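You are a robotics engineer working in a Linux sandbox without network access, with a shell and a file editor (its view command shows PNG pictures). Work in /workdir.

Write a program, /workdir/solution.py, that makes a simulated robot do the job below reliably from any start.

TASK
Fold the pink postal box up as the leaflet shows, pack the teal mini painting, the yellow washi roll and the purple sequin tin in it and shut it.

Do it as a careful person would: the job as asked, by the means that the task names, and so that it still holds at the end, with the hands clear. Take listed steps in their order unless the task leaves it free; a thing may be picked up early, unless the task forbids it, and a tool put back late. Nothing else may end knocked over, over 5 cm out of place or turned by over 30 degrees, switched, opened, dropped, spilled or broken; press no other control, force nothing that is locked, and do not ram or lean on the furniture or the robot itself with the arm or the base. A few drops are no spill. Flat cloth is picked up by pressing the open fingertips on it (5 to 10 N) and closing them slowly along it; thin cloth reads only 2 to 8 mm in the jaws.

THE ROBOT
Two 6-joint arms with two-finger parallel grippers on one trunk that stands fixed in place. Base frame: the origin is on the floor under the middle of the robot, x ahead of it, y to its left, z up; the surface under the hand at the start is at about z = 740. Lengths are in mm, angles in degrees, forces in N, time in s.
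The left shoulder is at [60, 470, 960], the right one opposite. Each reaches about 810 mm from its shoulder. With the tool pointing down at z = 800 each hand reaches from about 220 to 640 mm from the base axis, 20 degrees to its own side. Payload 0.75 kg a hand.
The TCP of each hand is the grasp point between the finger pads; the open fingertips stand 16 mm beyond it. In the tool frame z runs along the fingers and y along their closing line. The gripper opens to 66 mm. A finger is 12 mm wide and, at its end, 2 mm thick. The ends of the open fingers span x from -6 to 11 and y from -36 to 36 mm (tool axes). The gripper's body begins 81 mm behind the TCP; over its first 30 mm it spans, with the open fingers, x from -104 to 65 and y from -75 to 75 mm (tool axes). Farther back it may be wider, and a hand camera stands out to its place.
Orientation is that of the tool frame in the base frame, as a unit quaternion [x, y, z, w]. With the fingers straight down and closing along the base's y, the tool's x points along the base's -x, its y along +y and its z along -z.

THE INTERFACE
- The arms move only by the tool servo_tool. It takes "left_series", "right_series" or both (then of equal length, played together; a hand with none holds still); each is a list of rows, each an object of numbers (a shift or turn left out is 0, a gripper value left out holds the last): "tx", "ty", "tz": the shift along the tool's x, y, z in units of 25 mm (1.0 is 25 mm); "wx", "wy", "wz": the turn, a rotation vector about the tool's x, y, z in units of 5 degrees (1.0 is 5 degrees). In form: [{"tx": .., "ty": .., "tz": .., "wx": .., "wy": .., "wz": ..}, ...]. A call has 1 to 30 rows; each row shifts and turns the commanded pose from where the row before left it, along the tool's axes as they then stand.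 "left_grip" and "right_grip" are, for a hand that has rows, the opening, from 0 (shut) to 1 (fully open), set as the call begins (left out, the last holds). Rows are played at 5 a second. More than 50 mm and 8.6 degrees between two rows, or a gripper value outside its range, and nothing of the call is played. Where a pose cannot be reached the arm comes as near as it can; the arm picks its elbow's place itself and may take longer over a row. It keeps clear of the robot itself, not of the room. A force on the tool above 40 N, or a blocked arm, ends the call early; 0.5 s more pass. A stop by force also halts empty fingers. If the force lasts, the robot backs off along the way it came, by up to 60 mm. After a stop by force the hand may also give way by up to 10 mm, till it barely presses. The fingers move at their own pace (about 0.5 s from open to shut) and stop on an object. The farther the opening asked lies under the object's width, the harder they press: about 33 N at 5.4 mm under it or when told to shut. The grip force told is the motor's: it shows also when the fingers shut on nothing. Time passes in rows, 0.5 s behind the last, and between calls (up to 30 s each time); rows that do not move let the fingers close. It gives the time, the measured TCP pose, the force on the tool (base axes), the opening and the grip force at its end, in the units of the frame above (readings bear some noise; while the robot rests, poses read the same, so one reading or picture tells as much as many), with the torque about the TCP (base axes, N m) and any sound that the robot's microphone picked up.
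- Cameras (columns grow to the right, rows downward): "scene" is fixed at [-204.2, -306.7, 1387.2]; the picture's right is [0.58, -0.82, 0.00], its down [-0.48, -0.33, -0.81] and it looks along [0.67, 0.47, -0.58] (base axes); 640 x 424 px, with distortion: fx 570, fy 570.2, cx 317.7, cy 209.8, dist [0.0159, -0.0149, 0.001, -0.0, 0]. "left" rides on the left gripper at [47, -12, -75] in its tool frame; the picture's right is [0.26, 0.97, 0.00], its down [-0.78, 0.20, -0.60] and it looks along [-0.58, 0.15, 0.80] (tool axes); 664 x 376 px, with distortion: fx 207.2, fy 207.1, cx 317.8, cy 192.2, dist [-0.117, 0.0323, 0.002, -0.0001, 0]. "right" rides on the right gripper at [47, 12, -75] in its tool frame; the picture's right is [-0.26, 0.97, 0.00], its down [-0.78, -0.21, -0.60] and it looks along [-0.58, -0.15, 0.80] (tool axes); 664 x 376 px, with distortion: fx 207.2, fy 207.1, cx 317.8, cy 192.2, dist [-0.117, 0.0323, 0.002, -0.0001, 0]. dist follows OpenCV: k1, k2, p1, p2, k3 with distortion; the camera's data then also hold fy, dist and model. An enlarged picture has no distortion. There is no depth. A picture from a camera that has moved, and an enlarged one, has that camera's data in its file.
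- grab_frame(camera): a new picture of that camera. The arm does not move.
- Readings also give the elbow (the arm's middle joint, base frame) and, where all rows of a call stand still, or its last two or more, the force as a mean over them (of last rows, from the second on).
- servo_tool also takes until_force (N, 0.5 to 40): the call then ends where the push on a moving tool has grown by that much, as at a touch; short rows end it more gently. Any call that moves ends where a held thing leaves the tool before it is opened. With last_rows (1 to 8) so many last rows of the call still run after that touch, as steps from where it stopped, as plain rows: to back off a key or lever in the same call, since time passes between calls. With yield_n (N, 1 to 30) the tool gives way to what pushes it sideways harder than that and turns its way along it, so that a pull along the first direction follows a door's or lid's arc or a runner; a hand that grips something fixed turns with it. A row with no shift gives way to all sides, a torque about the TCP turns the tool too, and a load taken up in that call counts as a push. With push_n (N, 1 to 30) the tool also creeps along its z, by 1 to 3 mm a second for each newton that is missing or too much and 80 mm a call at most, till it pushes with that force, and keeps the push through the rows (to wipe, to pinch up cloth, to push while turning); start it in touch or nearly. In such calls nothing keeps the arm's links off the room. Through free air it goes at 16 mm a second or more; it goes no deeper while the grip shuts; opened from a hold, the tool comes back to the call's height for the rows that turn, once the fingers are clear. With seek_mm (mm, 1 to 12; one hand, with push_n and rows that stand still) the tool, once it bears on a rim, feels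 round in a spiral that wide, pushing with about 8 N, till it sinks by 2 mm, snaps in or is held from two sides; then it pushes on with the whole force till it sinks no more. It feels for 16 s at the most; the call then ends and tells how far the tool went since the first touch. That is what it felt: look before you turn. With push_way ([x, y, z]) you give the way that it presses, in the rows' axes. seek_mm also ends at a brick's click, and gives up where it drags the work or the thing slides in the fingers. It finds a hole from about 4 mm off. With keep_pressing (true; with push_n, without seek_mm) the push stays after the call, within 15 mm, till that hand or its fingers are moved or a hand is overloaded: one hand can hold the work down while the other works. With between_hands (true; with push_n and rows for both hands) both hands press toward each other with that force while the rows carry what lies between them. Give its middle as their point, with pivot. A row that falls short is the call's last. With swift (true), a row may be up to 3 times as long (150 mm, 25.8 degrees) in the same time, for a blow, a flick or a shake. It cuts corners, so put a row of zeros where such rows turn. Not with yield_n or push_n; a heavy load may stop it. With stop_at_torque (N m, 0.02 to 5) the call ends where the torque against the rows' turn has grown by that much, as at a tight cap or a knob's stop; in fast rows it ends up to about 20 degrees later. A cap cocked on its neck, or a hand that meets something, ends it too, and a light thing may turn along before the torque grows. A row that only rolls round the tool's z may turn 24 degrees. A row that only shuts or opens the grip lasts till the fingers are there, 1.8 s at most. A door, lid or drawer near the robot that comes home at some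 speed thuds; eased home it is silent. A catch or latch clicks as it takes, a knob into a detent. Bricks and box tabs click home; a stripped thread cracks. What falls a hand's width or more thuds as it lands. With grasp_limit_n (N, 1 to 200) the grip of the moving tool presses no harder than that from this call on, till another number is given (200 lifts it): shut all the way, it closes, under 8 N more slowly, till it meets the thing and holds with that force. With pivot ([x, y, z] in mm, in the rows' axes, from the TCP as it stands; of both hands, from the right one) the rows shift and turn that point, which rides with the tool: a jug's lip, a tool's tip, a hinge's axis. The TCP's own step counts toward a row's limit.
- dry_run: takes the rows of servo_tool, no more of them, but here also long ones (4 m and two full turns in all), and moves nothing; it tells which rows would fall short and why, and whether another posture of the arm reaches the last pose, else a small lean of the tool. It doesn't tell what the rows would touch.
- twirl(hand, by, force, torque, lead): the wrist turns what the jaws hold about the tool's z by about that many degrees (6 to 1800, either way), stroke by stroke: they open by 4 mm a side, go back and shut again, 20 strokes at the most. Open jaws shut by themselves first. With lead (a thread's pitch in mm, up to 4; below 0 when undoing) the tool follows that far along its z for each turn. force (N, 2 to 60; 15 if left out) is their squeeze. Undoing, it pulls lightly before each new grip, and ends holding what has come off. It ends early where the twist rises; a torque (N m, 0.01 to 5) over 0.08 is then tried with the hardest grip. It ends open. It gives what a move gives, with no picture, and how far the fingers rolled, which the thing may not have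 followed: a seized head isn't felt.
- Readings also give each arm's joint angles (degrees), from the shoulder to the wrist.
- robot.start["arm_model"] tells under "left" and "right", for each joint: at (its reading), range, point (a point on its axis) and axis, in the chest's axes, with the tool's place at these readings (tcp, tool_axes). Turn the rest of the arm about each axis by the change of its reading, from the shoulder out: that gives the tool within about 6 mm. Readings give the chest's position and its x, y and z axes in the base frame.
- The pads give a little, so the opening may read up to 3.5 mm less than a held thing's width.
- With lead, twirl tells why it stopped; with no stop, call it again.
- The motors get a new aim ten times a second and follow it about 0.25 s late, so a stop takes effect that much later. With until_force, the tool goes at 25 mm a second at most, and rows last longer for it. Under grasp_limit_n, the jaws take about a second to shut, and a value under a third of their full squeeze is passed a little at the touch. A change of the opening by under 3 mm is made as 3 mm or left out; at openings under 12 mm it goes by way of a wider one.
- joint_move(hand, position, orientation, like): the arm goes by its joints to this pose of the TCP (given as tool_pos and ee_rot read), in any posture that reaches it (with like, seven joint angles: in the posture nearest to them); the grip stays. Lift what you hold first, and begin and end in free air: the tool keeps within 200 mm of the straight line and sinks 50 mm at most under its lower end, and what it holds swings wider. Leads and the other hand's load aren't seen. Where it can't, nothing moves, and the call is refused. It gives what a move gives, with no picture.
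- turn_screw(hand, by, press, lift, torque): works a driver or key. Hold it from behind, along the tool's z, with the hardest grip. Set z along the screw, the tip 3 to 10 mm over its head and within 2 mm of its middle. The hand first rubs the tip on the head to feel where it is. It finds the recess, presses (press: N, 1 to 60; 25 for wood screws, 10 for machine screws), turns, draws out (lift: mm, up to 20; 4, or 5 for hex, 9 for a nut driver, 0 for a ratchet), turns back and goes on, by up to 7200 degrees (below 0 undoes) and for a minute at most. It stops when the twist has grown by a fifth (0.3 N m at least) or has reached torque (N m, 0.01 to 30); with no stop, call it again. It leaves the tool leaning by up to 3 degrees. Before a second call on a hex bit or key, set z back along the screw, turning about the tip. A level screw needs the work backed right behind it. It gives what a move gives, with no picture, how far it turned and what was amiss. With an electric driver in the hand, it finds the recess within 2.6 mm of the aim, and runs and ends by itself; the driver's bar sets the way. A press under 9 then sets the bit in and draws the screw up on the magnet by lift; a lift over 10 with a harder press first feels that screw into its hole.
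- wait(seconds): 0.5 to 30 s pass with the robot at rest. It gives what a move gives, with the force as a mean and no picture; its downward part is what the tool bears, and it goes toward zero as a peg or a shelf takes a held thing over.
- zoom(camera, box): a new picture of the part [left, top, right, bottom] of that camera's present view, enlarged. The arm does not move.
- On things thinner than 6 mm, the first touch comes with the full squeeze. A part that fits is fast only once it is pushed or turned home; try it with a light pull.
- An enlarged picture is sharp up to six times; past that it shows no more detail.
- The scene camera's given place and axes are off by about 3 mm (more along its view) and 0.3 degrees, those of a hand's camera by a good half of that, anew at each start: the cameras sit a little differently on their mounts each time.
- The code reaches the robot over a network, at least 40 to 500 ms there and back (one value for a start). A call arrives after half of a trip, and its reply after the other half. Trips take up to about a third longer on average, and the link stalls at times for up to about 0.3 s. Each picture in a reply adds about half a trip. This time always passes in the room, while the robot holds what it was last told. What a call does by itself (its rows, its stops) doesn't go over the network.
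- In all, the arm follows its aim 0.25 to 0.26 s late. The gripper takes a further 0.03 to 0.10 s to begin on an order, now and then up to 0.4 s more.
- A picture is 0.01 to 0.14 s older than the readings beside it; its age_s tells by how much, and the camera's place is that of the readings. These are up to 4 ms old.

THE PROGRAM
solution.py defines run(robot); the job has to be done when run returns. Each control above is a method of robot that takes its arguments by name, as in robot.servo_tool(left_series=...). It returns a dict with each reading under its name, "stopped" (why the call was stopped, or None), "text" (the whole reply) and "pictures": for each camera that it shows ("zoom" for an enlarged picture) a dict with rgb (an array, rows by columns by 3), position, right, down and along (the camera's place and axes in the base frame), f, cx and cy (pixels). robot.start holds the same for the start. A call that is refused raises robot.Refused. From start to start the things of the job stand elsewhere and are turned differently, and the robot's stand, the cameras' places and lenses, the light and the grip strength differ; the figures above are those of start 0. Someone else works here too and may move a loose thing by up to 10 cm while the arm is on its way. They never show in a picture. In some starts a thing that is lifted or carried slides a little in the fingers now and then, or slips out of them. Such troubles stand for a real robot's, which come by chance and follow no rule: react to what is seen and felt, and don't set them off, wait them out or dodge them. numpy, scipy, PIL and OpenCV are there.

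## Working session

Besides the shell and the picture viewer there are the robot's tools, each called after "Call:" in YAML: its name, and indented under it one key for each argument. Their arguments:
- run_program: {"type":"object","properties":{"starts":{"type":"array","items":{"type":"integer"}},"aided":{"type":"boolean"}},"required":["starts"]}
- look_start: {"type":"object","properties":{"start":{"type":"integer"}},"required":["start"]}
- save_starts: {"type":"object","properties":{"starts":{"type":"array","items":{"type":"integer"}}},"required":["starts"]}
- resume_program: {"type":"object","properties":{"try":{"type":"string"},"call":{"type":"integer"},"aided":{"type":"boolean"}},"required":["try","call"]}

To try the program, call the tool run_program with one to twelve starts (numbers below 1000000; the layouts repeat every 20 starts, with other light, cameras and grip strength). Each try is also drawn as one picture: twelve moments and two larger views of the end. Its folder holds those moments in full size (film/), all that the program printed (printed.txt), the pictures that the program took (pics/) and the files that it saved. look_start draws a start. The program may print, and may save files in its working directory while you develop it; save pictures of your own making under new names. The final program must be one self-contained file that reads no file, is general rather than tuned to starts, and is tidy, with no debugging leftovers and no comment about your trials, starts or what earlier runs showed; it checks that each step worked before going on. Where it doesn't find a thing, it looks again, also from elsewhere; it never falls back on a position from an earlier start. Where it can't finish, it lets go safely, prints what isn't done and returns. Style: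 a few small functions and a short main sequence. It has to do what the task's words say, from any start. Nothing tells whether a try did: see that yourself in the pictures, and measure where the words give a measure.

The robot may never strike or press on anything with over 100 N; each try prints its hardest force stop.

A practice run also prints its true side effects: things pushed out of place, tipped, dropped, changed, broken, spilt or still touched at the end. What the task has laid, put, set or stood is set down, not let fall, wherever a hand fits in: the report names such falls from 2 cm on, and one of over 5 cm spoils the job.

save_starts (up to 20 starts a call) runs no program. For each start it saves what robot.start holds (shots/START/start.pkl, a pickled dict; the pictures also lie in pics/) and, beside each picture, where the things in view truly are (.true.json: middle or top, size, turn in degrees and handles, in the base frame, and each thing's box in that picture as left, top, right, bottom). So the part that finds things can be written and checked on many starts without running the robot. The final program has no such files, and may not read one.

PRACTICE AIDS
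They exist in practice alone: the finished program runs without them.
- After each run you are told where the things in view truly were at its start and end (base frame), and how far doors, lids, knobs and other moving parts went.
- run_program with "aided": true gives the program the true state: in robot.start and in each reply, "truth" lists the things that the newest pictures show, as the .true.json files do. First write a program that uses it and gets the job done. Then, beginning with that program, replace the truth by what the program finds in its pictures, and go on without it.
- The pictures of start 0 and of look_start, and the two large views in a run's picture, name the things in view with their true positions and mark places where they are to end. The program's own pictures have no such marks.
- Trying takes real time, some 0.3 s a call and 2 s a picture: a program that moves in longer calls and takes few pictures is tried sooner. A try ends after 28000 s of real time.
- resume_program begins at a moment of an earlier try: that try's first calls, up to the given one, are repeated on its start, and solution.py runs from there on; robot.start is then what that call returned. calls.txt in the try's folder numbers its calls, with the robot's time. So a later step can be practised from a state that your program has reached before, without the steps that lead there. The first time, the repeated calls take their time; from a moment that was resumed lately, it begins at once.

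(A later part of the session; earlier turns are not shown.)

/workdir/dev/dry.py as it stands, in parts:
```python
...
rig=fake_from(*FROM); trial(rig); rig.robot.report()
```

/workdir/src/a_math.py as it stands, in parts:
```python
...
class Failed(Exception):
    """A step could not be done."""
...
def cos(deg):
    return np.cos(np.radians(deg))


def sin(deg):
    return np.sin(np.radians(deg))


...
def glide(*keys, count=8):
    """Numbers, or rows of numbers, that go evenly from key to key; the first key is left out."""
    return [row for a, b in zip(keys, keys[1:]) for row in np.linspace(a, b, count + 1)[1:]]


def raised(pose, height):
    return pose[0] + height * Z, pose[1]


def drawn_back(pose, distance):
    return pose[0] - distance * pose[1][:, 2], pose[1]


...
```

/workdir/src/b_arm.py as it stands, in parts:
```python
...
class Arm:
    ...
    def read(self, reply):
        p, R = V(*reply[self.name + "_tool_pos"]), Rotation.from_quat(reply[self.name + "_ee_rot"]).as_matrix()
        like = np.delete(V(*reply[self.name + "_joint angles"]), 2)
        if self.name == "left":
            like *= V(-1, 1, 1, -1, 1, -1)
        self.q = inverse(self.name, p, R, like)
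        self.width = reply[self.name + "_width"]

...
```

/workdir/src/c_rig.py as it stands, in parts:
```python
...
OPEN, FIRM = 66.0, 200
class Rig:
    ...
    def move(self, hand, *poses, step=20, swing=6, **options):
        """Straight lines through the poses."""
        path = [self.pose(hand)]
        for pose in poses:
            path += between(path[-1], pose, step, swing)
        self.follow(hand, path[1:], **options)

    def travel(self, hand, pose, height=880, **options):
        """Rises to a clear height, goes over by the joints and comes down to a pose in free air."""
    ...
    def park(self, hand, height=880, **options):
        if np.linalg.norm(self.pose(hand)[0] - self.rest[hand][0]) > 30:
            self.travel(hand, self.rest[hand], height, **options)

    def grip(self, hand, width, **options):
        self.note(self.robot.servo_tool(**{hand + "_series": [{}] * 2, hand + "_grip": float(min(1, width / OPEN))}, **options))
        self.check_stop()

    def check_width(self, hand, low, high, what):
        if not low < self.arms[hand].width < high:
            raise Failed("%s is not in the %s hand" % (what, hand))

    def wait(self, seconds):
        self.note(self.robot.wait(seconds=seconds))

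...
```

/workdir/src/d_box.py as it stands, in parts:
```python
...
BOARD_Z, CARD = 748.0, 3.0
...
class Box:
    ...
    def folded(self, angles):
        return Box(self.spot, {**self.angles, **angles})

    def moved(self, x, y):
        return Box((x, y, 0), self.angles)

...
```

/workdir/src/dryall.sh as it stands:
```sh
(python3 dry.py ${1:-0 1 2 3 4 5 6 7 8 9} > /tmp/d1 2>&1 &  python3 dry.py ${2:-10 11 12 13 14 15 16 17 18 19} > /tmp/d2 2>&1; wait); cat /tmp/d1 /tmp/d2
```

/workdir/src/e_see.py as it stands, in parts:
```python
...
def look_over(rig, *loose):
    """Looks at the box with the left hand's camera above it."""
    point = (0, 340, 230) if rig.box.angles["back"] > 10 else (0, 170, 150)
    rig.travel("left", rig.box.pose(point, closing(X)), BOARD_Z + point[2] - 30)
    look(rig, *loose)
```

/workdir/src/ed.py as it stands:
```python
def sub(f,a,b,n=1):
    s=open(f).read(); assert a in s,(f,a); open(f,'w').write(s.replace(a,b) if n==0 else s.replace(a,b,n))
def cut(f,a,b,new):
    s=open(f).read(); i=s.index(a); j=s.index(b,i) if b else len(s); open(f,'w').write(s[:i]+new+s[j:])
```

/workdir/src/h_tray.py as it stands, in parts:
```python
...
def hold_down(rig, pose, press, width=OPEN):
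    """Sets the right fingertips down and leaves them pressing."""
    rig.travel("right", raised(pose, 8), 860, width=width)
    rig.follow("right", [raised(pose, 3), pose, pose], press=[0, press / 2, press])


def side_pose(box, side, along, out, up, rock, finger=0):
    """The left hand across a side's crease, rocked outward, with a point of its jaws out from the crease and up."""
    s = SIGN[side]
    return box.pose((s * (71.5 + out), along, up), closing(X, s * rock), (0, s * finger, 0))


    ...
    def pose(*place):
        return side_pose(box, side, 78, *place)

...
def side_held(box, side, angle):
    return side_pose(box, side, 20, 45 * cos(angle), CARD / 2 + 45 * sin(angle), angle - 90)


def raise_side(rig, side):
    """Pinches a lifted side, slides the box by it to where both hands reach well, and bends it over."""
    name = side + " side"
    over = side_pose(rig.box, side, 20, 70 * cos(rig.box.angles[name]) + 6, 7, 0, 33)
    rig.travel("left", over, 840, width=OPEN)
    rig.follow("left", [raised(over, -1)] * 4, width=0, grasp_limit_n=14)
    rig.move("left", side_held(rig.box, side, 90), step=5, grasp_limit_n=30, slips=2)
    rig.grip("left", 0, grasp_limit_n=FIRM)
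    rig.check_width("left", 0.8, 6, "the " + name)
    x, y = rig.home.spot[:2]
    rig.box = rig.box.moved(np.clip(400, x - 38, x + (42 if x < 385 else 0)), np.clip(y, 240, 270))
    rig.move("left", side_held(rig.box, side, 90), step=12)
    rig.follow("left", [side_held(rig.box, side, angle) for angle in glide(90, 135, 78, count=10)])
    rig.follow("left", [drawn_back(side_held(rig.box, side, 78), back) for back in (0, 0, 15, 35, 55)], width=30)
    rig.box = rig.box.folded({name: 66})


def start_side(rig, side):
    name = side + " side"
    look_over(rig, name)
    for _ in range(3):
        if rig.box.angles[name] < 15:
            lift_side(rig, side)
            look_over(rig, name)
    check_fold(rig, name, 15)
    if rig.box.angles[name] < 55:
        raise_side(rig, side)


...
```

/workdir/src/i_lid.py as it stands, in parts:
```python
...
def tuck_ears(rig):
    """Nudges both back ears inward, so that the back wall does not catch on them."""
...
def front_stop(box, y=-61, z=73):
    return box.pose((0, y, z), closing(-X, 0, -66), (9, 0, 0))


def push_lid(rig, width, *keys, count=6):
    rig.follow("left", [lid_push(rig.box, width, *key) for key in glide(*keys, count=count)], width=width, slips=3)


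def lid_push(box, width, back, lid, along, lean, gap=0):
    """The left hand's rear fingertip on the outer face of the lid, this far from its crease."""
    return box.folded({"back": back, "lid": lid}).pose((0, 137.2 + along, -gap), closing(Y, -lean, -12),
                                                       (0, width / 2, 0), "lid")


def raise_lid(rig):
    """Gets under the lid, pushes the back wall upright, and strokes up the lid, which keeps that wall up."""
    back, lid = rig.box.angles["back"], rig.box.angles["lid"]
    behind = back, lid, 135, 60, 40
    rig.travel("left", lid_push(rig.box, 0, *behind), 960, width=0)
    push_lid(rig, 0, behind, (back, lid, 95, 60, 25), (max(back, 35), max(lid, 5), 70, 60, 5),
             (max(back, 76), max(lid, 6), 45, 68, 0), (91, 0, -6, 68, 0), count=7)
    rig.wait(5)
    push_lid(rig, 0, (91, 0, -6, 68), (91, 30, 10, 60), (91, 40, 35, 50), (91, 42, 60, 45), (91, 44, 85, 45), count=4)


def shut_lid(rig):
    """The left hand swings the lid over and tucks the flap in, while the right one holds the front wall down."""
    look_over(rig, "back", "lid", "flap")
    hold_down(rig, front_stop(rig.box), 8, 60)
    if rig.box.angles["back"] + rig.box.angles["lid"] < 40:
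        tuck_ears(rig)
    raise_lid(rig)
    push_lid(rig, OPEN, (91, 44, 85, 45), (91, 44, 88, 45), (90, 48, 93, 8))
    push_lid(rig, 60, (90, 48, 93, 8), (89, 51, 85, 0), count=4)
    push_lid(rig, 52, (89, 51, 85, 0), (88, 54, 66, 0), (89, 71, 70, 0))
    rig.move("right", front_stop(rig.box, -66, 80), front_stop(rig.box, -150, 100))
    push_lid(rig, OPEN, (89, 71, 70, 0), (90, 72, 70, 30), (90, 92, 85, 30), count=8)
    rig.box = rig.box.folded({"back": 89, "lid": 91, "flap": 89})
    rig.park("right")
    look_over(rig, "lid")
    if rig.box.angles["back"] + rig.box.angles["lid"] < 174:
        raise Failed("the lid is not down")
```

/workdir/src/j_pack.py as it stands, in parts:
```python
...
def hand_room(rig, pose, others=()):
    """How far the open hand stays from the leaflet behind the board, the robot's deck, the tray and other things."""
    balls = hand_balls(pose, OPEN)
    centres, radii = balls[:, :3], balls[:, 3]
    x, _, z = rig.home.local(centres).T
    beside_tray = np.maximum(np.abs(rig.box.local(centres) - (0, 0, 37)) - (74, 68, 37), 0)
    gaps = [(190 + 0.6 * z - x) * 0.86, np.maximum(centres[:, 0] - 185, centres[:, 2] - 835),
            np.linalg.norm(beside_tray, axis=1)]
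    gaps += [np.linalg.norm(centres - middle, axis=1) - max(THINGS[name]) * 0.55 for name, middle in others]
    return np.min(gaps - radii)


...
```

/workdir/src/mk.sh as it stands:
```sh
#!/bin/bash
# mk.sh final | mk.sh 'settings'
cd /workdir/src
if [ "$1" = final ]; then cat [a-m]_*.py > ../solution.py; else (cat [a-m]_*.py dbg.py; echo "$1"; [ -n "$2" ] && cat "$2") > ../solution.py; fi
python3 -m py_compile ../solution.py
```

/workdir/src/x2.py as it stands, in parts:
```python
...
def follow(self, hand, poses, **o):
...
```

```bash
cd /workdir/src && cat > /tmp/e1.py <<'EOF'
exec(open('ed.py').read())
cut('h_tray.py','def raise_side(','def start_side(','''def pull_side_up(rig, side):
    """Clamps a lifted side by its edge, draws that up and takes a new grip on the upright side."""
    first = rig.box.angles[side + " side"]
    depth = 70 * sin(first) - 4.5

    def clamped(angle):
        return side_pose(rig.box, side, 20, 70 * cos(angle), CARD / 2 + 70 * sin(angle) - depth, 0,
                         depth * cos(angle) / sin(angle) / 2)

    over = side_pose(rig.box, side, 20, 70 * cos(first) + 6, 7, 0, 33)
    rig.travel("left", over, 840, width=OPEN)
    rig.follow("left", [raised(over, -1)] * 4, width=0, grasp_limit_n=15)
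    rig.follow("left", [clamped(angle) for angle in glide(first, 90, count=18)], slips=2)
    rig.move("left", clamped(90), side_held(rig.box, side, 90), step=4, width=12, grasp_limit_n=FIRM)
    rig.grip("left", 0)
    rig.check_width("left", 0.8, 6, "the %s side" % side)


def raise_side(rig, side):
    """Pinches a lifted side, slides the box by it to where both hands reach well, and bends it over."""
    pull_side_up(rig, side)
    x, y = rig.home.spot[:2]
    lifted = raised(side_held(rig.box, side, 90), 4)
    rig.box = rig.box.moved(np.clip(400, x - 38, max(x, 392)), np.clip(y, 240, 270))
    rig.move("left", lifted, raised(side_held(rig.box, side, 90), 4), step=10)
    rig.follow("left", [raised(side_held(rig.box, side, angle), 2) for angle in glide(90, 135, 78, count=10)])
    rig.follow("left", [drawn_back(side_held(rig.box, side, 78), back) for back in (0, 0, 15, 35, 55)], width=30)
    rig.box = rig.box.folded({side + " side": 66})


''')
cut('i_lid.py','def raise_lid(',None,'''def raise_lid(rig):
    """Gets under the lid, pushes the back wall upright, and strokes up the lid, which keeps that wall up."""
    back, lid = rig.box.angles["back"], rig.box.angles["lid"]
    behind, lower = (back, lid, 137, 55, 16), np.interp(lid, (10, 25), (0, 48))
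    rig.travel("left", lid_push(rig.box, 0, *behind), 960, width=0)
    push_lid(rig, 0, behind, (back, lid, 110, 55, 14), (max(back, 35), max(lid, 5), 70 - lower, 60, 5),
             (max(back, 76), max(lid, 6), 45 - lower, 68, 0), (91, 0, -6, 68, 0), count=7)
    rig.wait(5)
    push_lid(rig, 0, (91, 0, -6, 68), (91, 30, 10, 60), (91, 40, 35, 50), (91, 42, 60, 45), (91, 44, 85, 45), count=4)


def tuck_flap(rig):
    """The rear finger lowers the lid while the front one draws the flap in behind the front wall."""
    push_lid(rig, OPEN, (91, 44, 85, 45), (91, 44, 88, 45), (90, 48, 93, 8))
    push_lid(rig, 60, (90, 48, 93, 8), (89, 51, 85, 0), count=4)
    push_lid(rig, 52, (89, 51, 85, 0), (88, 54, 64, 0), (89, 62, 63, -3), (89, 71, 70, 0))
    if rig.pose("left")[0][2] > lid_push(rig.box, 52, 89, 71, 70, 0)[0][2] + 9:
        raise Failed("the flap did not go in")


def shut_lid(rig):
    """The left hand swings the lid over and tucks the flap in, while the right one holds the front wall down."""
    look_over(rig, "back", "lid", "flap")
    hold_down(rig, front_stop(rig.box), 8, 60)
    if rig.box.angles["back"] + rig.box.angles["lid"] < 40:
        tuck_ears(rig)
    raise_lid(rig)
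    tuck_flap(rig)
    rig.move("right", front_stop(rig.box, -66, 80), front_stop(rig.box, -150, 100))
    push_lid(rig, OPEN, (89, 71, 70, 0), (90, 72, 70, 30), (90, 92, 85, 30), count=8)
    rig.box = rig.box.folded({"back": 89, "lid": 91, "flap": 89})
    rig.park("right")
    look_over(rig, "lid")
    if rig.box.angles["back"] + rig.box.angles["lid"] < 174:
        raise Failed("the lid is not down")
''')
sub('j_pack.py','(190 + 0.6 * z - x) * 0.86','(205 + 0.66 * z - x) * 0.83')
EOF
python3 /tmp/e1.py; ./mk.sh 'TRIES=3'; bash dryall.sh "2 9" "17 19" "12 5"| cut -c1-200
```

```text
2 [464. 196.   0.] rest [ 150.  300. 1080.] [ 270. -400. 1080.] ears [426. 235.] roll [395.  65.] Rt t12/-11>329,0 Lt t0/0>378,224 Ly t36/2>329,0 Ly t0/0>390,249 Rp t0/0>329,-20 Lp t0/0>438,223
     fold_back:60 left jump -7 | t 994
9 [360. 220.  -1.] rest [ 340.  540. 1020.] [ 270. -400. 1080.] ears [392. 235.] roll [395.  65.] Rt t0/0>280,-20 Lt t0/0>338,224 Ry t0/0>280,-20 Ly t0/0>350,249 Rp t0/0>280,-20 Lp t0/0>398,223
     fold_back:60 left jump -7 | t 982
17 [350. 184.   0.] rest [ 270.  490. 1080.] [ 160. -260. 1060.] ears [392. 235.] roll [395.  65.] Rt t0/0>320,0 Lt t0/0>338,224 Ry t0/0>300,0 Ly t0/0>350,249 Rp t0/0>280,-20 Lp t0/0>398,223
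     fold_back:60 left jump -7 | t 983
19 [370. 293.   0.] rest [ 270.  490. 1080.] [ 270. -400. 1080.] ears [392. 235.] roll [370.  75.] Rt t4/-4>320,0 Lt t0/0>348,224 Ly t16/0>320,20 Ly t0/0>360,249 Lp t0/0>408,223
      | t 955
```

Call:
run_program:
  starts: [42,53,56,19,45,52,57,44]
  aided: true

```text
start 42: the program ran to its end; ended at 994 s after 462 calls; force stops 1, the hardest at 40 N; side effects: none; picture: runs/086_start42/film.png
truly, at the start (base frame, mm): pink postal box middle [464.0, 196.0, 749.0], turned 0.0 degrees; teal mini painting middle [567.0, -118.0, 756.0], turned -128.0 degrees; pink postal box inside top [464.0, 198.0, 751.0], turned 0.0 degrees; yellow washi roll middle [578.0, 19.0, 756.0], turned -15.0 degrees; purple sequin tin middle [459.0, -77.0, 756.0], turned -126.0 degrees; pink postal box left side middle [357.0, 196.0, 749.0], turned to -0.0 degrees (shut 90.0, open 0.0); pink postal box left back ear middle [357.0, 288.0, 749.0], turned to 0.0 degrees (shut 90.0, open 0.0); parcel project board middle [449.0, 203.0, 744.0], turned -90.0 degrees; pink postal box back wall middle [463.0, 298.0, 749.0], turned to -0.0 degrees (shut 90.0, open 0.0); pink postal box left front ear middle [358.0, 103.0, 749.0], turned to -0.0 degrees (shut 90.0, open 0.0); pink postal box left lid wing middle [371.0, 397.0, 749.0], turned to 0.0 degrees (shut 90.0, open 0.0); pink postal box front wall middle [464.0, 94.0, 749.0], turned to -0.0 degrees (shut 90.0, open 0.0); pink postal box lid middle [463.0, 394.0, 749.0], turned to -0.0 degrees (shut 90.0, open 0.0); pink postal box inner wall middle [464.0, 18.0, 749.0], turned to 0.0 degrees (shut 90.0, open 0.0); pink postal box wall top middle [464.0, 56.0,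 749.0], turned to 0.0 degrees (shut 90.0, open 0.0); pink postal box right side middle [570.0, 196.0, 749.0], turned to -0.0 degrees (shut 90.0, open 0.0)
truly, at the end (base frame, mm): pink postal box middle [402.0, 218.0, 749.0], turned -1.0 degrees; teal mini painting middle [380.0, 198.0, 759.0], turned -89.0 degrees; pink postal box inside top [402.0, 219.0, 751.0], turned -1.0 degrees; yellow washi roll middle [590.0, 17.0, 756.0], turned -18.0 degrees; purple sequin tin middle [372.0, -90.0, 756.0], turned -123.0 degrees; pink postal box wall top middle [402.0, 154.0, 820.0], turned to 82.1 degrees (shut 90.0, open 0.0); pink postal box front wall middle [402.0, 151.0, 785.0], turned to 89.7 degrees (shut 90.0, open 0.0); pink postal box inner wall middle [402.0, 158.0, 786.0], turned to 97.3 degrees (shut 90.0, open 0.0); pink postal box right side middle [474.0, 217.0, 785.0], turned to 90.2 degrees (shut 90.0, open 0.0); parcel project board middle [449.0, 202.0, 744.0], turned -90.0 degrees; parcel leaflet middle [775.0, 101.0, 873.0], turned -93.0 degrees; pink postal box right back ear middle [445.0, 278.0, 784.0], turned to 94.0 degrees (shut 90.0, open 0.0); pink postal box left side middle [331.0, 218.0, 785.0], turned to 90.6 degrees (shut 90.0, open 0.0); pink postal box left back ear middle [361.0, 279.0, 784.0], turned to 93.6 degrees (shut 90.0, open 0.0); pink postal box back wall middle [403.0, 318.0, 760.0], turned to 17.8 degrees (shut 90.0, open 0.0); pink postal box right lid wing middle [471.0, 405.0, 814.0], turned to 91.8 degrees (shut 90.0, open 0.0)
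truly, parts that move: pink postal box left side turns from 90 (shut) to 0 (open) degrees: -0 at the start, -0 to 149 on the way, 90.6 at the end; pink postal box left back ear turns from 90 (shut) to 0 (open) degrees: 0 at the start, -29.8 to 159.1 on the way, 93.6 at the end; pink postal box back wall turns from 90 (shut) to 0 (open) degrees: -0 at the start, -1.5 to 36.6 on the way, 17.8 at the end; pink postal box left front ear turns from 90 (shut) to 0 (open) degrees: -0 at the start, -29.5 to 157 on the way, 89.6 at the end; pink postal box left lid wing turns from 90 (shut) to 0 (open) degrees: 0 at the start, 0 to 153.5 on the way, 90.3 at the end; pink postal box front wall turns from 90 (shut) to 0 (open) degrees: -0 at the start, -1.3 to 90.4 on the way, 89.7 at the end; pink postal box lid turns from 90 (shut) to 0 (open) degrees: -0 at the start, -4.5 to 6.2 on the way, -0.8 at the end; pink postal box inner wall turns from 90 (shut) to 0 (open) degrees: 0 at the start, 0 to 110.4 on the way, 97.3 at the end
FAILED [89] step 1 start_sides:1503/start_side:951/raise_side:932/pull_side_up:927 the far side is not in the left hand
FAILED [123] step 2 near crease_side:975 stopped in row 20 (left hand): the force on the tool passed its limit at 40 N (the readings are from after the
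FAILED [430] step 17 yellow washi roll pack:1463/aim_at:1393/best_grasp:1385 the yellow washi roll cannot be grasped where it lies
FAILED [446] step 17 yellow washi roll pack:1463/aim_at:1393/best_grasp:1385 the yellow washi roll cannot be grasped where it lies
FAILED [459] step 17 yellow washi roll pack:1463/aim_at:1393/best_grasp:1385 the yellow washi roll cannot be grasped where it lies
steps 0:0 1:42 2:114 3:152 4:164 5:175 6:186 7:197 8:209 9:236 10:249 11:289 12:316 13:335 14:355 15:377 16:388 17:423 END call 462 real 1111 s

start 53: the program ran to its end; ended at 843 s after 377 calls; force stops 0; side effects: order box front is still touched; order box inner is still touched; order box left dust is still touched; picture: runs/086_start53/film.png
truly, at the start (base frame, mm): pink postal box middle [404.0, 235.0, 749.0], turned 1.0 degrees; teal mini painting middle [315.0, -33.0, 756.0], turned -24.0 degrees; pink postal box inside top [404.0, 236.0, 751.0], turned 1.0 degrees; yellow washi roll middle [510.0, 61.0, 756.0], turned 2.0 degrees; purple sequin tin middle [458.0, -110.0, 756.0], turned 47.0 degrees; parcel project board middle [389.0, 241.0, 744.0], turned -89.0 degrees; pink postal box right side middle [511.0, 236.0, 749.0], turned to -0.0 degrees (shut 90.0, open 0.0); pink postal box back wall middle [403.0, 337.0, 749.0], turned to -0.0 degrees (shut 90.0, open 0.0); pink postal box right back ear middle [510.0, 329.0, 749.0], turned to 0.0 degrees (shut 90.0, open 0.0); pink postal box front wall middle [405.0, 133.0, 749.0], turned to -0.0 degrees (shut 90.0, open 0.0); pink postal box left side middle [297.0, 234.0, 749.0], turned to -0.0 degrees (shut 90.0, open 0.0); pink postal box right front ear middle [512.0, 143.0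, 749.0], turned to -0.0 degrees (shut 90.0, open 0.0); pink postal box left back ear middle [297.0, 326.0, 749.0], turned to 0.0 degrees (shut 90.0, open 0.0); pink postal box wall top middle [406.0, 95.0, 749.0], turned to 0.0 degrees (shut 90.0, open 0.0); pink postal box left front ear middle [299.0, 141.0, 749.0], turned to -0.0 degrees (shut 90.0, open 0.0); pink postal box lid middle [402.0, 433.0, 749.0], turned to -0.0 degrees (shut 90.0, open 0.0)
truly, at the end (base frame, mm): pink postal box middle [401.0, 77.0, 751.0], turned 1.0 degrees; teal mini painting middle [314.0, -36.0, 756.0], turned -24.0 degrees; pink postal box inside top [401.0, 79.0, 752.0], turned 1.0 degrees; yellow washi roll middle [542.0, 59.0, 756.0], turned 14.0 degrees; purple sequin tin middle [458.0, -111.0, 756.0], turned 47.0 degrees; pink postal box inner wall middle [402.0, 16.0, 786.0], turned to 98.3 degrees (shut 90.0, open 0.0); pink postal box front wall middle [402.0, 10.0, 785.0], turned to 90.0 degrees (shut 90.0, open 0.0); pink postal box wall top middle [402.0, 13.0, 820.0], turned to 82.0 degrees (shut 90.0, open 0.0); pink postal box left front ear middle [360.0, 13.0, 784.0], turned to 89.6 degrees (shut 90.0, open 0.0); pink postal box left lid wing middle [308.0, 219.0, 863.0], turned to 0.9 degrees (shut 90.0, open 0.0); pink postal box left side middle [330.0, 76.0, 786.0], turned to 90.5 degrees (shut 90.0, open 0.0); pink postal box right side middle [473.0, 77.0, 786.0], turned to 90.3 degrees (shut 90.0, open 0.0); pink postal box lid middle [400.0, 218.0, 860.0], turned to 2.9 degrees (shut 90.0, open 0.0); pink postal box lid flap middle [399.0, 268.0, 936.0], turned to 0.1 degrees (shut 90.0, open 0.0); pink postal box left back ear middle [359.0, 138.0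, 786.0], turned to 93.0 degrees (shut 90.0, open 0.0); pink postal box right back ear middle [442.0, 139.0, 786.0], turned to 93.2 degrees (shut 90.0, open 0.0)
truly, parts that move: pink postal box right side turns from 90 (shut) to 0 (open) degrees: -0 at the start, -0.1 to 146 on the way, 90.3 at the end; pink postal box back wall turns from 90 (shut) to 0 (open) degrees: -0 at the start, -2 to 36.3 on the way, 36.1 at the end; pink postal box right back ear turns from 90 (shut) to 0 (open) degrees: 0 at the start, -21.9 to 160.2 on the way, 93.2 at the end; pink postal box front wall turns from 90 (shut) to 0 (open) degrees: -0 at the start, -1.9 to 90.4 on the way, 90 at the end; pink postal box left side turns from 90 (shut) to 0 (open) degrees: -0 at the start, -0 to 148.9 on the way, 90.5 at the end; pink postal box right front ear turns from 90 (shut) to 0 (open) degrees: -0 at the start, -21.7 to 158.2 on the way, 89.6 at the end; pink postal box left back ear turns from 90 (shut) to 0 (open) degrees: 0 at the start, -29.3 to 158.3 on the way, 93 at the end; pink postal box wall top turns from 90 (shut) to 0 (open) degrees: 0 at the start, -0.1 to 98.6 on the way, 82 at the end
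FAILED [63] step 1 start_sides:1503/start_side:951/raise_side:932/pull_side_up:927 the near side is not in the left hand
FAILED [103] step 1 start_sides:1503/start_side:951/raise_side:932/pull_side_up:927 the far side is not in the left hand
FAILED [312] step 11 fold_back:1242/bend:1215 a pose was out of reach
FAILED [344] step 11 fold_back:1242/bend:1215 a pose was out of reach
FAILED [374] step 11 fold_back:1240/bend:1215 a pose was out of reach
steps 0:0 1:41 2:133 3:148 4:160 5:171 6:182 7:193 8:205 9:232 10:245 11:286 END call 377 real 955 s

start 56: the program ran to its end; ended at 1146 s after 493 calls; force stops 0; side effects: none; picture: runs/086_start56/film.png
truly, at the start (base frame, mm): pink postal box middle [406.0, 261.0, 749.0], turned 0.0 degrees; teal mini painting middle [527.0, -29.0, 756.0], turned -43.0 degrees; pink postal box inside top [406.0, 263.0, 751.0], turned 0.0 degrees; yellow washi roll middle [310.0, 74.0, 756.0], turned -155.0 degrees; purple sequin tin middle [384.0, -133.0, 756.0], turned 171.0 degrees; parcel project board middle [391.0, 268.0, 744.0], turned -90.0 degrees; pink postal box back wall middle [406.0, 363.0, 749.0], turned to -0.0 degrees (shut 90.0, open 0.0); pink postal box left side middle [299.0, 262.0, 749.0], turned to -0.0 degrees (shut 90.0, open 0.0); pink postal box left back ear middle [300.0, 354.0, 749.0], turned to 0.0 degrees (shut 90.0, open 0.0); pink postal box front wall middle [405.0, 159.0, 749.0], turned to -0.0 degrees (shut 90.0, open 0.0); pink postal box right side middle [512.0, 260.0, 749.0], turned to -0.0 degrees (shut 90.0, open 0.0); pink postal box left front ear middle [299.0, 169.0, 749.0], turned to -0.0 degrees (shut 90.0, open 0.0); pink postal box right back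 ear middle [513.0, 353.0, 749.0], turned to 0.0 degrees (shut 90.0, open 0.0); pink postal box wall top middle [405.0, 121.0, 749.0], turned to 0.0 degrees (shut 90.0, open 0.0); pink postal box lid middle [407.0, 459.0, 749.0], turned to -0.0 degrees (shut 90.0, open 0.0); pink postal box right front ear middle [512.0, 168.0, 749.0], turned to -0.0 degrees (shut 90.0, open 0.0)
truly, at the end (base frame, mm): pink postal box middle [401.0, 227.0, 749.0], turned 0.0 degrees; teal mini painting middle [380.0, 206.0, 759.0], turned 91.0 degrees; folded teal t-shirt middle [571.0, -559.0, 770.0], turned -89.0 degrees; folded teal t-shirt middle [576.0, -553.0, 750.0], turned -91.0 degrees; pink postal box back wall middle [400.0, 294.0, 785.0], turned to 88.3 degrees (shut 90.0, open 0.0); pink postal box lid middle [401.0, 234.0, 819.0], turned to 92.6 degrees (shut 90.0, open 0.0); pink postal box left lid wing middle [334.0, 231.0, 794.0], turned to 91.4 degrees (shut 90.0, open 0.0); pink postal box left side middle [329.0, 226.0, 785.0], turned to 90.4 degrees (shut 90.0, open 0.0); parcel project board middle [391.0, 267.0, 744.0], turned -90.0 degrees; pink postal box right lid wing middle [467.0, 231.0, 794.0], turned to 90.9 degrees (shut 90.0, open 0.0)
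truly, parts that move: pink postal box back wall turns from 90 (shut) to 0 (open) degrees: -0 at the start, -1.8 to 90.4 on the way, 88.3 at the end; pink postal box left side turns from 90 (shut) to 0 (open) degrees: -0 at the start, -0 to 150.2 on the way, 90.4 at the end; pink postal box left back ear turns from 90 (shut) to 0 (open) degrees: 0 at the start, -35.2 to 157.7 on the way, 90.2 at the end; pink postal box front wall turns from 90 (shut) to 0 (open) degrees: -0 at the start, -0.8 to 90.4 on the way, 89.7 at the end; pink postal box right side turns from 90 (shut) to 0 (open) degrees: -0 at the start, -0 to 146.6 on the way, 89.6 at the end; pink postal box left front ear turns from 90 (shut) to 0 (open) degrees: -0 at the start, -34.9 to 156.6 on the way, 89.6 at the end; pink postal box right back ear turns from 90 (shut) to 0 (open) degrees: 0 at the start, -23.4 to 160.2 on the way, 89.6 at the end; pink postal box wall top turns from 90 (shut) to 0 (open) degrees: 0 at the start, -0.1 to 96.2 on the way, 80.7 at the end
FAILED [63] step 1 start_sides:1503/start_side:951/raise_side:932/pull_side_up:927 the near side is not in the left hand
FAILED [103] step 1 start_sides:1503/start_side:951/raise_side:932/pull_side_up:927 the far side is not in the left hand
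DONE
steps 0:0 1:41 2:125 3:140 4:152 5:163 6:175 7:186 8:198 9:225 10:238 11:280 12:307 13:326 14:346 15:367 16:378 17:413 18:432 19:465 END call 493 real 1223 s

start 19: the program ran to its end; ended at 1218 s after 522 calls; force stops 3, the hardest at 43 N; side effects: order box back is still touched; order box lid is still touched; picture: runs/086_start19/film.png
truly, at the start (base frame, mm): pink postal box middle [370.0, 293.0, 749.0], turned 0.0 degrees; teal mini painting middle [474.0, -48.0, 756.0], turned -106.0 degrees; pink postal box inside top [370.0, 295.0, 751.0], turned 0.0 degrees; yellow washi roll middle [512.0, 37.0, 756.0], turned 109.0 degrees; purple sequin tin middle [481.0, 103.0, 756.0], turned -151.0 degrees; parcel project board middle [355.0, 300.0, 744.0], turned -90.0 degrees; pink postal box right side middle [477.0, 293.0, 749.0], turned to -0.0 degrees (shut 90.0, open 0.0); pink postal box inner wall middle [370.0, 115.0, 749.0], turned to 0.0 degrees (shut 90.0, open 0.0); pink postal box front wall middle [370.0, 191.0, 749.0], turned to -0.0 degrees (shut 90.0, open 0.0); pink postal box back wall middle [370.0, 395.0, 749.0], turned to -0.0 degrees (shut 90.0, open 0.0); pink postal box right front ear middle [476.0, 201.0, 749.0], turned to -0.0 degrees (shut 90.0, open 0.0); pink postal box right back ear middle [476.0, 386.0, 749.0], turned to 0.0 degrees (shut 90.0, open 0.0); pink postal box left side middle [263.0, 293.0, 749.0], turned to -0.0 degrees (shut 90.0, open 0.0); pink postal box wall top middle [370.0, 153.0, 749.0], turned to 0.0 degrees (shut 90.0, open 0.0); pink postal box left front ear middle [264.0, 201.0, 749.0], turned to -0.0 degrees (shut 90.0, open 0.0); pink postal box left back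 ear middle [264.0, 386.0, 749.0], turned to 0.0 degrees (shut 90.0, open 0.0)
truly, at the end (base frame, mm): pink postal box middle [375.0, 165.0, 802.0], turned -2.0 degrees; teal mini painting middle [351.0, 139.0, 781.0], turned -92.0 degrees; pink postal box inside top [375.0, 165.0, 805.0], turned -2.0 degrees; yellow washi roll middle [365.0, 165.0, 818.0], turned 29.0 degrees; purple sequin tin middle [410.0, 133.0, 776.0], turned -173.0 degrees; pink postal box back wall middle [375.0, 176.0, 877.0], turned to 90.6 degrees (shut 90.0, open 0.0); pink postal box inner wall middle [373.0, 102.0, 775.0], turned to 85.8 degrees (shut 90.0, open 0.0); pink postal box front wall middle [373.0, 97.0, 769.0], turned to 89.6 degrees (shut 90.0, open 0.0); pink postal box wall top middle [372.0, 71.0, 793.0], turned to 93.8 degrees (shut 90.0, open 0.0); pink postal box left back ear middle [332.0, 172.0, 869.0], turned to 101.6 degrees (shut 90.0, open 0.0); pink postal box right back ear middle [418.0, 169.0, 869.0], turned to 101.7 degrees (shut 90.0, open 0.0); pink postal box left side middle [302.0, 139.0, 823.0], turned to 89.7 degrees (shut 90.0, open 0.0); pink postal box right side middle [446.0, 134.0, 823.0], turned to 89.7 degrees (shut 90.0, open 0.0); pink postal box lid middle [373.0, 100.0, 936.0], turned to -3.8 degrees (shut 90.0, open 0.0); pink postal box left lid wing middle [306.0, 84.0, 919.0], turned to 91.3 degrees (shut 90.0, open 0.0); pink postal box right lid wing middle [439.0, 80.0, 919.0], turned to 90.4 degrees (shut 90.0, open 0.0)
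truly, parts that move: pink postal box right side turns from 90 (shut) to 0 (open) degrees: -0 at the start, -0 to 146.4 on the way, 89.7 at the end; pink postal box inner wall turns from 90 (shut) to 0 (open) degrees: 0 at the start, 0 to 110.7 on the way, 85.8 at the end; pink postal box front wall turns from 90 (shut) to 0 (open) degrees: -0 at the start, -3.7 to 90.4 on the way, 89.6 at the end; pink postal box back wall turns from 90 (shut) to 0 (open) degrees: -0 at the start, -1.5 to 90.9 on the way, 90.6 at the end; pink postal box right front ear turns from 90 (shut) to 0 (open) degrees: -0 at the start, -22.7 to 156.7 on the way, 89.6 at the end; pink postal box right back ear turns from 90 (shut) to 0 (open) degrees: 0 at the start, -22.9 to 160.2 on the way, 101.7 at the end; pink postal box left side turns from 90 (shut) to 0 (open) degrees: -0 at the start, -0 to 150.5 on the way, 89.7 at the end; pink postal box wall top turns from 90 (shut) to 0 (open) degrees: 0 at the start, -0.1 to 97.7 on the way, 93.8 at the end
FAILED [61] step 1 start_sides:1503/start_side:951/raise_side:932/pull_side_up:927 the far side is not in the left hand
FAILED [459] step 19 shut_lid:1326/tuck_flap:1314/push_lid:1290 stopped in row 9 (left hand): the force on the tool passed its limit at 42 N (the readings are from after the 
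FAILED [489] step 19 shut_lid:1326/tuck_flap:1314/push_lid:1290 stopped in row 3 (left hand): the force on the tool passed its limit at 43 N (the readings are from after the 
FAILED [519] step 19 shut_lid:1326/tuck_flap:1314/push_lid:1290 stopped in row 9 (left hand): the force on the tool passed its limit at 40 N (the readings are from after the 
steps 0:0 1:39 2:104 3:119 4:131 5:142 6:153 7:164 8:176 9:203 10:216 11:256 12:283 13:302 14:322 15:343 16:354 17:390 18:424 19:443 END call 522 real 1328 s

start 45: the program ran to its end; ended at 969 s after 415 calls; force stops 0; side effects: order box front is still touched; order box inner is still touched; picture: runs/086_start45/film.png
truly, at the start (base frame, mm): pink postal box middle [455.0, 266.0, 749.0], turned -1.0 degrees; teal mini painting middle [389.0, -133.0, 756.0], turned -173.0 degrees; pink postal box inside top [455.0, 268.0, 751.0], turned -1.0 degrees; yellow washi roll middle [382.0, 11.0, 756.0], turned 11.0 degrees; purple sequin tin middle [355.0, -57.0, 756.0], turned 83.0 degrees; pink postal box left front ear middle [347.0, 174.0, 749.0], turned to -0.0 degrees (shut 90.0, open 0.0); pink postal box left side middle [348.0, 267.0, 749.0], turned to -0.0 degrees (shut 90.0, open 0.0); pink postal box inner wall middle [453.0, 88.0, 749.0], turned to 0.0 degrees (shut 90.0, open 0.0); pink postal box front wall middle [454.0, 164.0, 749.0], turned to -0.0 degrees (shut 90.0, open 0.0); pink postal box wall top middle [453.0, 126.0, 749.0], turned to 0.0 degrees (shut 90.0, open 0.0); parcel project board middle [440.0, 273.0, 744.0], turned -91.0 degrees; pink postal box left back ear middle [349.0, 360.0, 749.0], turned to 0.0 degrees (shut 90.0, open 0.0); pink postal box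 right front ear middle [560.0, 172.0, 749.0], turned to -0.0 degrees (shut 90.0, open 0.0); pink postal box back wall middle [456.0, 368.0, 749.0], turned to -0.0 degrees (shut 90.0, open 0.0); pink postal box right side middle [561.0, 265.0, 749.0], turned to -0.0 degrees (shut 90.0, open 0.0); pink postal box right back ear middle [562.0, 358.0, 749.0], turned to 0.0 degrees (shut 90.0, open 0.0)
truly, at the end (base frame, mm): pink postal box middle [372.0, 116.0, 753.0], turned -2.0 degrees; teal mini painting middle [389.0, -133.0, 756.0], turned -173.0 degrees; pink postal box inside top [373.0, 118.0, 755.0], turned -2.0 degrees; yellow washi roll middle [382.0, 11.0, 756.0], turned 11.0 degrees; purple sequin tin middle [355.0, -58.0, 756.0], turned 83.0 degrees; pink postal box inner wall middle [371.0, 58.0, 793.0], turned to 101.9 degrees (shut 90.0, open 0.0); pink postal box front wall middle [370.0, 51.0, 792.0], turned to 90.0 degrees (shut 90.0, open 0.0); pink postal box wall top middle [371.0, 57.0, 827.0], turned to 78.4 degrees (shut 90.0, open 0.0); pink postal box lid flap middle [379.0, 369.0, 833.0], turned to 70.9 degrees (shut 90.0, open 0.0); pink postal box left front ear middle [329.0, 56.0, 791.0], turned to 89.6 degrees (shut 90.0, open 0.0); pink postal box right front ear middle [413.0, 53.0, 792.0], turned to 89.6 degrees (shut 90.0, open 0.0); pink postal box left side middle [301.0, 120.0, 788.0], turned to 90.4 degrees (shut 90.0, open 0.0); pink postal box right side middle [444.0, 116.0, 789.0], turned to 89.8 degrees (shut 90.0, open 0.0); pink postal box lid middle [378.0, 309.0, 787.0], turned to -0.5 degrees (shut 90.0, open 0.0); pink postal box right lid wing middle [444.0, 303.0, 811.0], turned to 91.1 degrees (shut 90.0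, open 0.0); pink postal box left lid wing middle [311.0, 307.0, 811.0], turned to 90.8 degrees (shut 90.0, open 0.0)
truly, parts that move: pink postal box left front ear turns from 90 (shut) to 0 (open) degrees: -0 at the start, -28.5 to 157.6 on the way, 89.6 at the end; pink postal box left side turns from 90 (shut) to 0 (open) degrees: -0 at the start, -0 to 148.8 on the way, 90.4 at the end; pink postal box inner wall turns from 90 (shut) to 0 (open) degrees: 0 at the start, 0 to 110.2 on the way, 101.9 at the end; pink postal box front wall turns from 90 (shut) to 0 (open) degrees: -0 at the start, -1.7 to 90.4 on the way, 90 at the end; pink postal box wall top turns from 90 (shut) to 0 (open) degrees: 0 at the start, -0.1 to 98 on the way, 78.4 at the end; pink postal box left back ear turns from 90 (shut) to 0 (open) degrees: 0 at the start, -28.8 to 157.8 on the way, 92.4 at the end; pink postal box right front ear turns from 90 (shut) to 0 (open) degrees: -0 at the start, -23.9 to 158.4 on the way, 89.6 at the end; pink postal box back wall turns from 90 (shut) to 0 (open) degrees: -0 at the start, -2.5 to 36.4 on the way, 19.9 at the end
FAILED [63] step 1 start_sides:1503/start_side:951/raise_side:932/pull_side_up:927 the near side is not in the left hand
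FAILED [103] step 1 start_sides:1503/start_side:951/raise_side:932/pull_side_up:927 the far side is not in the left hand
FAILED [366] step 14 fold_flap:1276 the flap does not stay up
FAILED [387] step 14 fold_flap:1268/take:857 the flap is not in the left hand
FAILED [412] step 14 fold_flap:1268/take:857 the flap is not in the left hand
steps 0:0 1:41 2:125 3:140 4:152 5:163 6:175 7:186 8:198 9:225 10:238 11:279 12:306 13:325 14:345 END call 415 real 1100 s

start 52: the program ran to its end; ended at 1204 s after 512 calls; force stops 0; side effects: none; picture: runs/086_start52/film.png
truly, at the start (base frame, mm): pink postal box middle [413.0, 68.0, 749.0], turned -1.0 degrees; teal mini painting middle [472.0, -270.0, 756.0], turned -38.0 degrees; pink postal box inside top [413.0, 69.0, 751.0], turned -1.0 degrees; yellow washi roll middle [556.0, -235.0, 756.0], turned -40.0 degrees; purple sequin tin middle [323.0, -183.0, 756.0], turned -18.0 degrees; pink postal box left front ear middle [305.0, -24.0, 749.0], turned to -0.0 degrees (shut 90.0, open 0.0); pink postal box left side middle [306.0, 69.0, 749.0], turned to -0.0 degrees (shut 90.0, open 0.0); pink postal box front wall middle [412.0, -34.0, 749.0], turned to -0.0 degrees (shut 90.0, open 0.0); parcel project board middle [398.0, 75.0, 744.0], turned -91.0 degrees; pink postal box wall top middle [411.0, -72.0, 749.0], turned to 0.0 degrees (shut 90.0, open 0.0); pink postal box inner wall middle [411.0, -110.0, 749.0], turned to 0.0 degrees (shut 90.0, open 0.0); pink postal box left back ear middle [307.0, 162.0, 749.0], turned to 0.0 degrees (shut 90.0, open 0.0); pink postal box back wall middle [414.0, 170.0, 749.0], turned to -0.0 degrees (shut 90.0, open 0.0); pink postal box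 right front ear middle [518.0, -26.0, 749.0], turned to -0.0 degrees (shut 90.0, open 0.0); pink postal box right side middle [520.0, 67.0, 749.0], turned to -0.0 degrees (shut 90.0, open 0.0); pink postal box right back ear middle [520.0, 159.0, 749.0], turned to 0.0 degrees (shut 90.0, open 0.0)
truly, at the end (base frame, mm): pink postal box middle [405.0, 170.0, 749.0], turned -1.0 degrees; pink postal box back wall middle [406.0, 238.0, 785.0], turned to 88.3 degrees (shut 90.0, open 0.0); pink postal box lid middle [405.0, 177.0, 817.0], turned to 93.6 degrees (shut 90.0, open 0.0); pink postal box left lid wing middle [339.0, 175.0, 792.0], turned to 91.0 degrees (shut 90.0, open 0.0); pink postal box left side middle [334.0, 171.0, 785.0], turned to 90.4 degrees (shut 90.0, open 0.0)
truly, parts that move: pink postal box left front ear turns from 90 (shut) to 0 (open) degrees: -0 at the start, -37 to 157.2 on the way, 89.6 at the end; pink postal box left side turns from 90 (shut) to 0 (open) degrees: -0 at the start, -0 to 150.7 on the way, 90.4 at the end; pink postal box front wall turns from 90 (shut) to 0 (open) degrees: -0 at the start, -1.7 to 90.4 on the way, 89.7 at the end; pink postal box wall top turns from 90 (shut) to 0 (open) degrees: 0 at the start, -0.1 to 98 on the way, 82.3 at the end; pink postal box inner wall turns from 90 (shut) to 0 (open) degrees: 0 at the start, 0 to 110.5 on the way, 97.1 at the end; pink postal box left back ear turns from 90 (shut) to 0 (open) degrees: 0 at the start, -37.3 to 157 on the way, 90.3 at the end; pink postal box back wall turns from 90 (shut) to 0 (open) degrees: -0 at the start, -3.4 to 90.5 on the way, 88.3 at the end; pink postal box right front ear turns from 90 (shut) to 0 (open) degrees: -0 at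 the start, -22.6 to 157.9 on the way, 89.6 at the end
FAILED [65] step 1 start_sides:1503/start_side:951/raise_side:932/pull_side_up:927 the near side is not in the left hand
FAILED [107] step 1 start_sides:1503/start_side:951/raise_side:937 stopped in row 9 (left hand): the held thing left the tool; the commanded pose is now the measured one
DONE
steps 0:0 1:43 2:131 3:147 4:159 5:170 6:181 7:192 8:204 9:231 10:244 11:285 12:312 13:331 14:351 15:372 16:383 17:418 18:451 19:484 END call 512 real 1301 s

start 57: the program ran to its end; ended at 1347 s after 565 calls; force stops 3, the hardest at 42 N; side effects: order box back is still touched; picture: runs/086_start57/film.png
truly, at the start (base frame, mm): pink postal box middle [350.0, 184.0, 749.0], turned 0.0 degrees; teal mini painting middle [435.0, -219.0, 756.0], turned -100.0 degrees; pink postal box inside top [350.0, 185.0, 751.0], turned 0.0 degrees; yellow washi roll middle [511.0, -120.0, 753.0], turned -16.0 degrees; purple sequin tin middle [309.0, -106.0, 756.0], turned -25.0 degrees; pink postal box inner wall middle [348.0, 6.0, 749.0], turned to 0.0 degrees (shut 90.0, open 0.0); pink postal box front wall middle [349.0, 82.0, 749.0], turned to -0.0 degrees (shut 90.0, open 0.0); pink postal box wall top middle [349.0, 43.0, 749.0], turned to 0.0 degrees (shut 90.0, open 0.0); parcel project board middle [335.0, 190.0, 744.0], turned -90.0 degrees; pink postal box left front ear middle [243.0, 92.0, 749.0], turned to -0.0 degrees (shut 90.0, open 0.0); pink postal box left side middle [243.0, 185.0, 749.0], turned to -0.0 degrees (shut 90.0, open 0.0); pink postal box right front ear middle [456.0, 90.0, 749.0], turned to -0.0 degrees (shut 90.0, open 0.0); pink postal box right side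 middle [457.0, 183.0, 749.0], turned to -0.0 degrees (shut 90.0, open 0.0); pink postal box back wall middle [351.0, 285.0, 749.0], turned to -0.0 degrees (shut 90.0, open 0.0); pink postal box left back ear middle [244.0, 277.0, 749.0], turned to 0.0 degrees (shut 90.0, open 0.0); pink postal box right back ear middle [457.0, 276.0, 749.0], turned to 0.0 degrees (shut 90.0, open 0.0)
truly, at the end (base frame, mm): pink postal box middle [365.0, 168.0, 803.0], turned -1.0 degrees; teal mini painting middle [342.0, 142.0, 781.0], turned -91.0 degrees; pink postal box inside top [365.0, 168.0, 805.0], turned -1.0 degrees; yellow washi roll middle [353.0, 168.0, 818.0], turned -10.0 degrees; purple sequin tin middle [401.0, 137.0, 776.0], turned 29.0 degrees; pink postal box back wall middle [365.0, 178.0, 877.0], turned to 90.9 degrees (shut 90.0, open 0.0); pink postal box inner wall middle [363.0, 105.0, 774.0], turned to 85.9 degrees (shut 90.0, open 0.0); pink postal box front wall middle [363.0, 101.0, 769.0], turned to 89.6 degrees (shut 90.0, open 0.0); pink postal box wall top middle [363.0, 75.0, 792.0], turned to 93.9 degrees (shut 90.0, open 0.0); pink postal box left front ear middle [321.0, 104.0, 772.0], turned to 89.6 degrees (shut 90.0, open 0.0); pink postal box left back ear middle [321.0, 171.0, 866.0], turned to 111.1 degrees (shut 90.0, open 0.0); pink postal box right back ear middle [409.0, 169.0, 866.0], turned to 111.1 degrees (shut 90.0, open 0.0); pink postal box left side middle [293.0, 142.0, 823.0], turned to 89.7 degrees (shut 90.0, open 0.0); pink postal box right side middle [436.0, 138.0, 823.0], turned to 89.7 degrees (shut 90.0, open 0.0); pink postal box lid middle [363.0, 103.0, 937.0], turned to -6.4 degrees (shut 90.0, open 0.0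); parcel project board middle [335.0, 190.0, 744.0], turned -91.0 degrees
truly, parts that move: pink postal box inner wall turns from 90 (shut) to 0 (open) degrees: 0 at the start, 0 to 110 on the way, 85.9 at the end; pink postal box front wall turns from 90 (shut) to 0 (open) degrees: -0 at the start, -1.5 to 90.4 on the way, 89.6 at the end; pink postal box wall top turns from 90 (shut) to 0 (open) degrees: 0 at the start, -0.1 to 97.3 on the way, 93.9 at the end; pink postal box left front ear turns from 90 (shut) to 0 (open) degrees: -0 at the start, -36.2 to 157 on the way, 89.6 at the end; pink postal box left side turns from 90 (shut) to 0 (open) degrees: -0 at the start, -0 to 150.5 on the way, 89.7 at the end; pink postal box right front ear turns from 90 (shut) to 0 (open) degrees: -0 at the start, -24.1 to 157.5 on the way, 89.6 at the end; pink postal box right side turns from 90 (shut) to 0 (open) degrees: -0 at the start, -0 to 146.9 on the way, 89.7 at the end; pink postal box back wall turns from 90 (shut) to 0 (open) degrees: -0 at the start, -2.5 to 90.9 on the way, 90.9 at the end
FAILED [63] step 1 start_sides:1503/start_side:951/raise_side:932/pull_side_up:927 the far side is not in the left hand
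FAILED [406] step 17 yellow washi roll pack:1469/carry:1408/travel:373 stopped in row 6 (right hand): the held thing left the tool; the commanded pose is now the measured one
FAILED [502] step 19 shut_lid:1326/tuck_flap:1314/push_lid:1290 stopped in row 3 (left hand): the force on the tool passed its limit at 42 N (the readings are from after the 
FAILED [532] step 19 shut_lid:1326/tuck_flap:1314/push_lid:1290 stopped in row 9 (left hand): the force on the tool passed its limit at 41 N (the readings are from after the 
FAILED [562] step 19 shut_lid:1326/tuck_flap:1314/push_lid:1290 stopped in row 9 (left hand): the force on the tool passed its limit at 40 N (the readings are from after the 
steps 0:0 1:41 2:106 3:121 4:133 5:144 6:156 7:167 8:179 9:206 10:219 11:261 12:288 13:307 14:327 15:348 16:359 17:394 18:453 19:486 END call 565 real 1409 s

start 44: the program ran to its end; ended at 796 s after 338 calls; force stops 0; side effects: order box front is still touched; order box inner is still touched; order box left dust is still touched; picture: runs/086_start44/film.png
truly, at the start (base frame, mm): pink postal box middle [457.0, 131.0, 749.0], turned 0.0 degrees; teal mini painting middle [581.0, -217.0, 756.0], turned -52.0 degrees; pink postal box inside top [457.0, 133.0, 751.0], turned 0.0 degrees; yellow washi roll middle [563.0, -99.0, 756.0], turned -47.0 degrees; purple sequin tin middle [399.0, -202.0, 756.0], turned 160.0 degrees; pink postal box left side middle [350.0, 131.0, 749.0], turned to -0.0 degrees (shut 90.0, open 0.0); pink postal box left front ear middle [350.0, 39.0, 749.0], turned to -0.0 degrees (shut 90.0, open 0.0); pink postal box left back ear middle [350.0, 224.0, 749.0], turned to 0.0 degrees (shut 90.0, open 0.0); parcel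 project board middle [442.0, 138.0, 744.0], turned -90.0 degrees; pink postal box front wall middle [457.0, 29.0, 749.0], turned to -0.0 degrees (shut 90.0, open 0.0); pink postal box wall top middle [457.0, -9.0, 749.0], turned to 0.0 degrees (shut 90.0, open 0.0); pink postal box back wall middle [457.0, 233.0, 749.0], turned to -0.0 degrees (shut 90.0, open 0.0); pink postal box inner wall middle [457.0, -47.0, 749.0], turned to 0.0 degrees (shut 90.0, open 0.0); pink postal box left lid wing middle [365.0, 333.0, 749.0], turned to 0.0 degrees (shut 90.0, open 0.0); pink postal box right side middle [564.0, 131.0, 749.0], turned to -0.0 degrees (shut 90.0, open 0.0); pink postal box right front ear middle [563.0, 38.0, 749.0], turned to -0.0 degrees (shut 90.0, open 0.0)
truly, at the end (base frame, mm): pink postal box middle [386.0, 73.0, 750.0], turned -2.0 degrees; teal mini painting middle [581.0, -217.0, 756.0], turned -52.0 degrees; pink postal box inside top [386.0, 75.0, 752.0], turned -2.0 degrees; yellow washi roll middle [565.0, -101.0, 756.0], turned -51.0 degrees; purple sequin tin middle [399.0, -202.0, 756.0], turned 160.0 degrees; pink postal box inner wall middle [384.0, 13.0, 786.0], turned to 99.0 degrees (shut 90.0, open 0.0); pink postal box front wall middle [384.0, 6.0, 785.0], turned to 90.0 degrees (shut 90.0, open 0.0); pink postal box wall top middle [384.0, 9.0, 820.0], turned to 81.4 degrees (shut 90.0, open 0.0); pink postal box left lid wing middle [298.0, 215.0, 865.0], turned to 0.4 degrees (shut 90.0, open 0.0); pink postal box left front ear middle [342.0, 11.0, 784.0], turned to 89.6 degrees (shut 90.0, open 0.0); pink postal box left side middle [314.0, 75.0, 785.0], turned to 90.4 degrees (shut 90.0, open 0.0); pink postal box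 right side middle [457.0, 71.0, 786.0], turned to 90.0 degrees (shut 90.0, open 0.0); pink postal box lid middle [389.0, 211.0, 862.0], turned to 2.1 degrees (shut 90.0, open 0.0); pink postal box lid flap middle [390.0, 259.0, 940.0], turned to 0.1 degrees (shut 90.0, open 0.0); pink postal box left back ear middle [346.0, 136.0, 786.0], turned to 93.3 degrees (shut 90.0, open 0.0); pink postal box right back ear middle [429.0, 133.0, 786.0], turned to 93.5 degrees (shut 90.0, open 0.0)
truly, parts that move: pink postal box left side turns from 90 (shut) to 0 (open) degrees: -0 at the start, -0 to 150.1 on the way, 90.4 at the end; pink postal box left front ear turns from 90 (shut) to 0 (open) degrees: -0 at the start, -34.5 to 156.9 on the way, 89.6 at the end; pink postal box left back ear turns from 90 (shut) to 0 (open) degrees: 0 at the start, -34.8 to 157.6 on the way, 93.3 at the end; pink postal box front wall turns from 90 (shut) to 0 (open) degrees: -0 at the start, -2 to 90.4 on the way, 90 at the end; pink postal box wall top turns from 90 (shut) to 0 (open) degrees: 0 at the start, -0.1 to 98.2 on the way, 81.4 at the end; pink postal box back wall turns from 90 (shut) to 0 (open) degrees: -0 at the start, -2.1 to 35.4 on the way, 35.4 at the end; pink postal box inner wall turns from 90 (shut) to 0 (open) degrees: 0 at the start, 0 to 109.9 on the way, 99 at the end; pink postal box left lid wing turns from 90 (shut) to 0 (open) degrees: 0 at the start, -0.3 to 1.2 on the way, 0.4 at the end
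FAILED [271] step 11 fold_back:1242/bend:1215 a pose was out of reach
FAILED [303] step 11 fold_back:1242/bend:1215 a pose was out of reach
FAILED [335] step 11 fold_back:1242/bend:1215 a pose was out of reach
steps 0:0 1:42 2:92 3:107 4:119 5:130 6:142 7:153 8:165 9:192 10:205 11:246 END call 338 real 875 s
```

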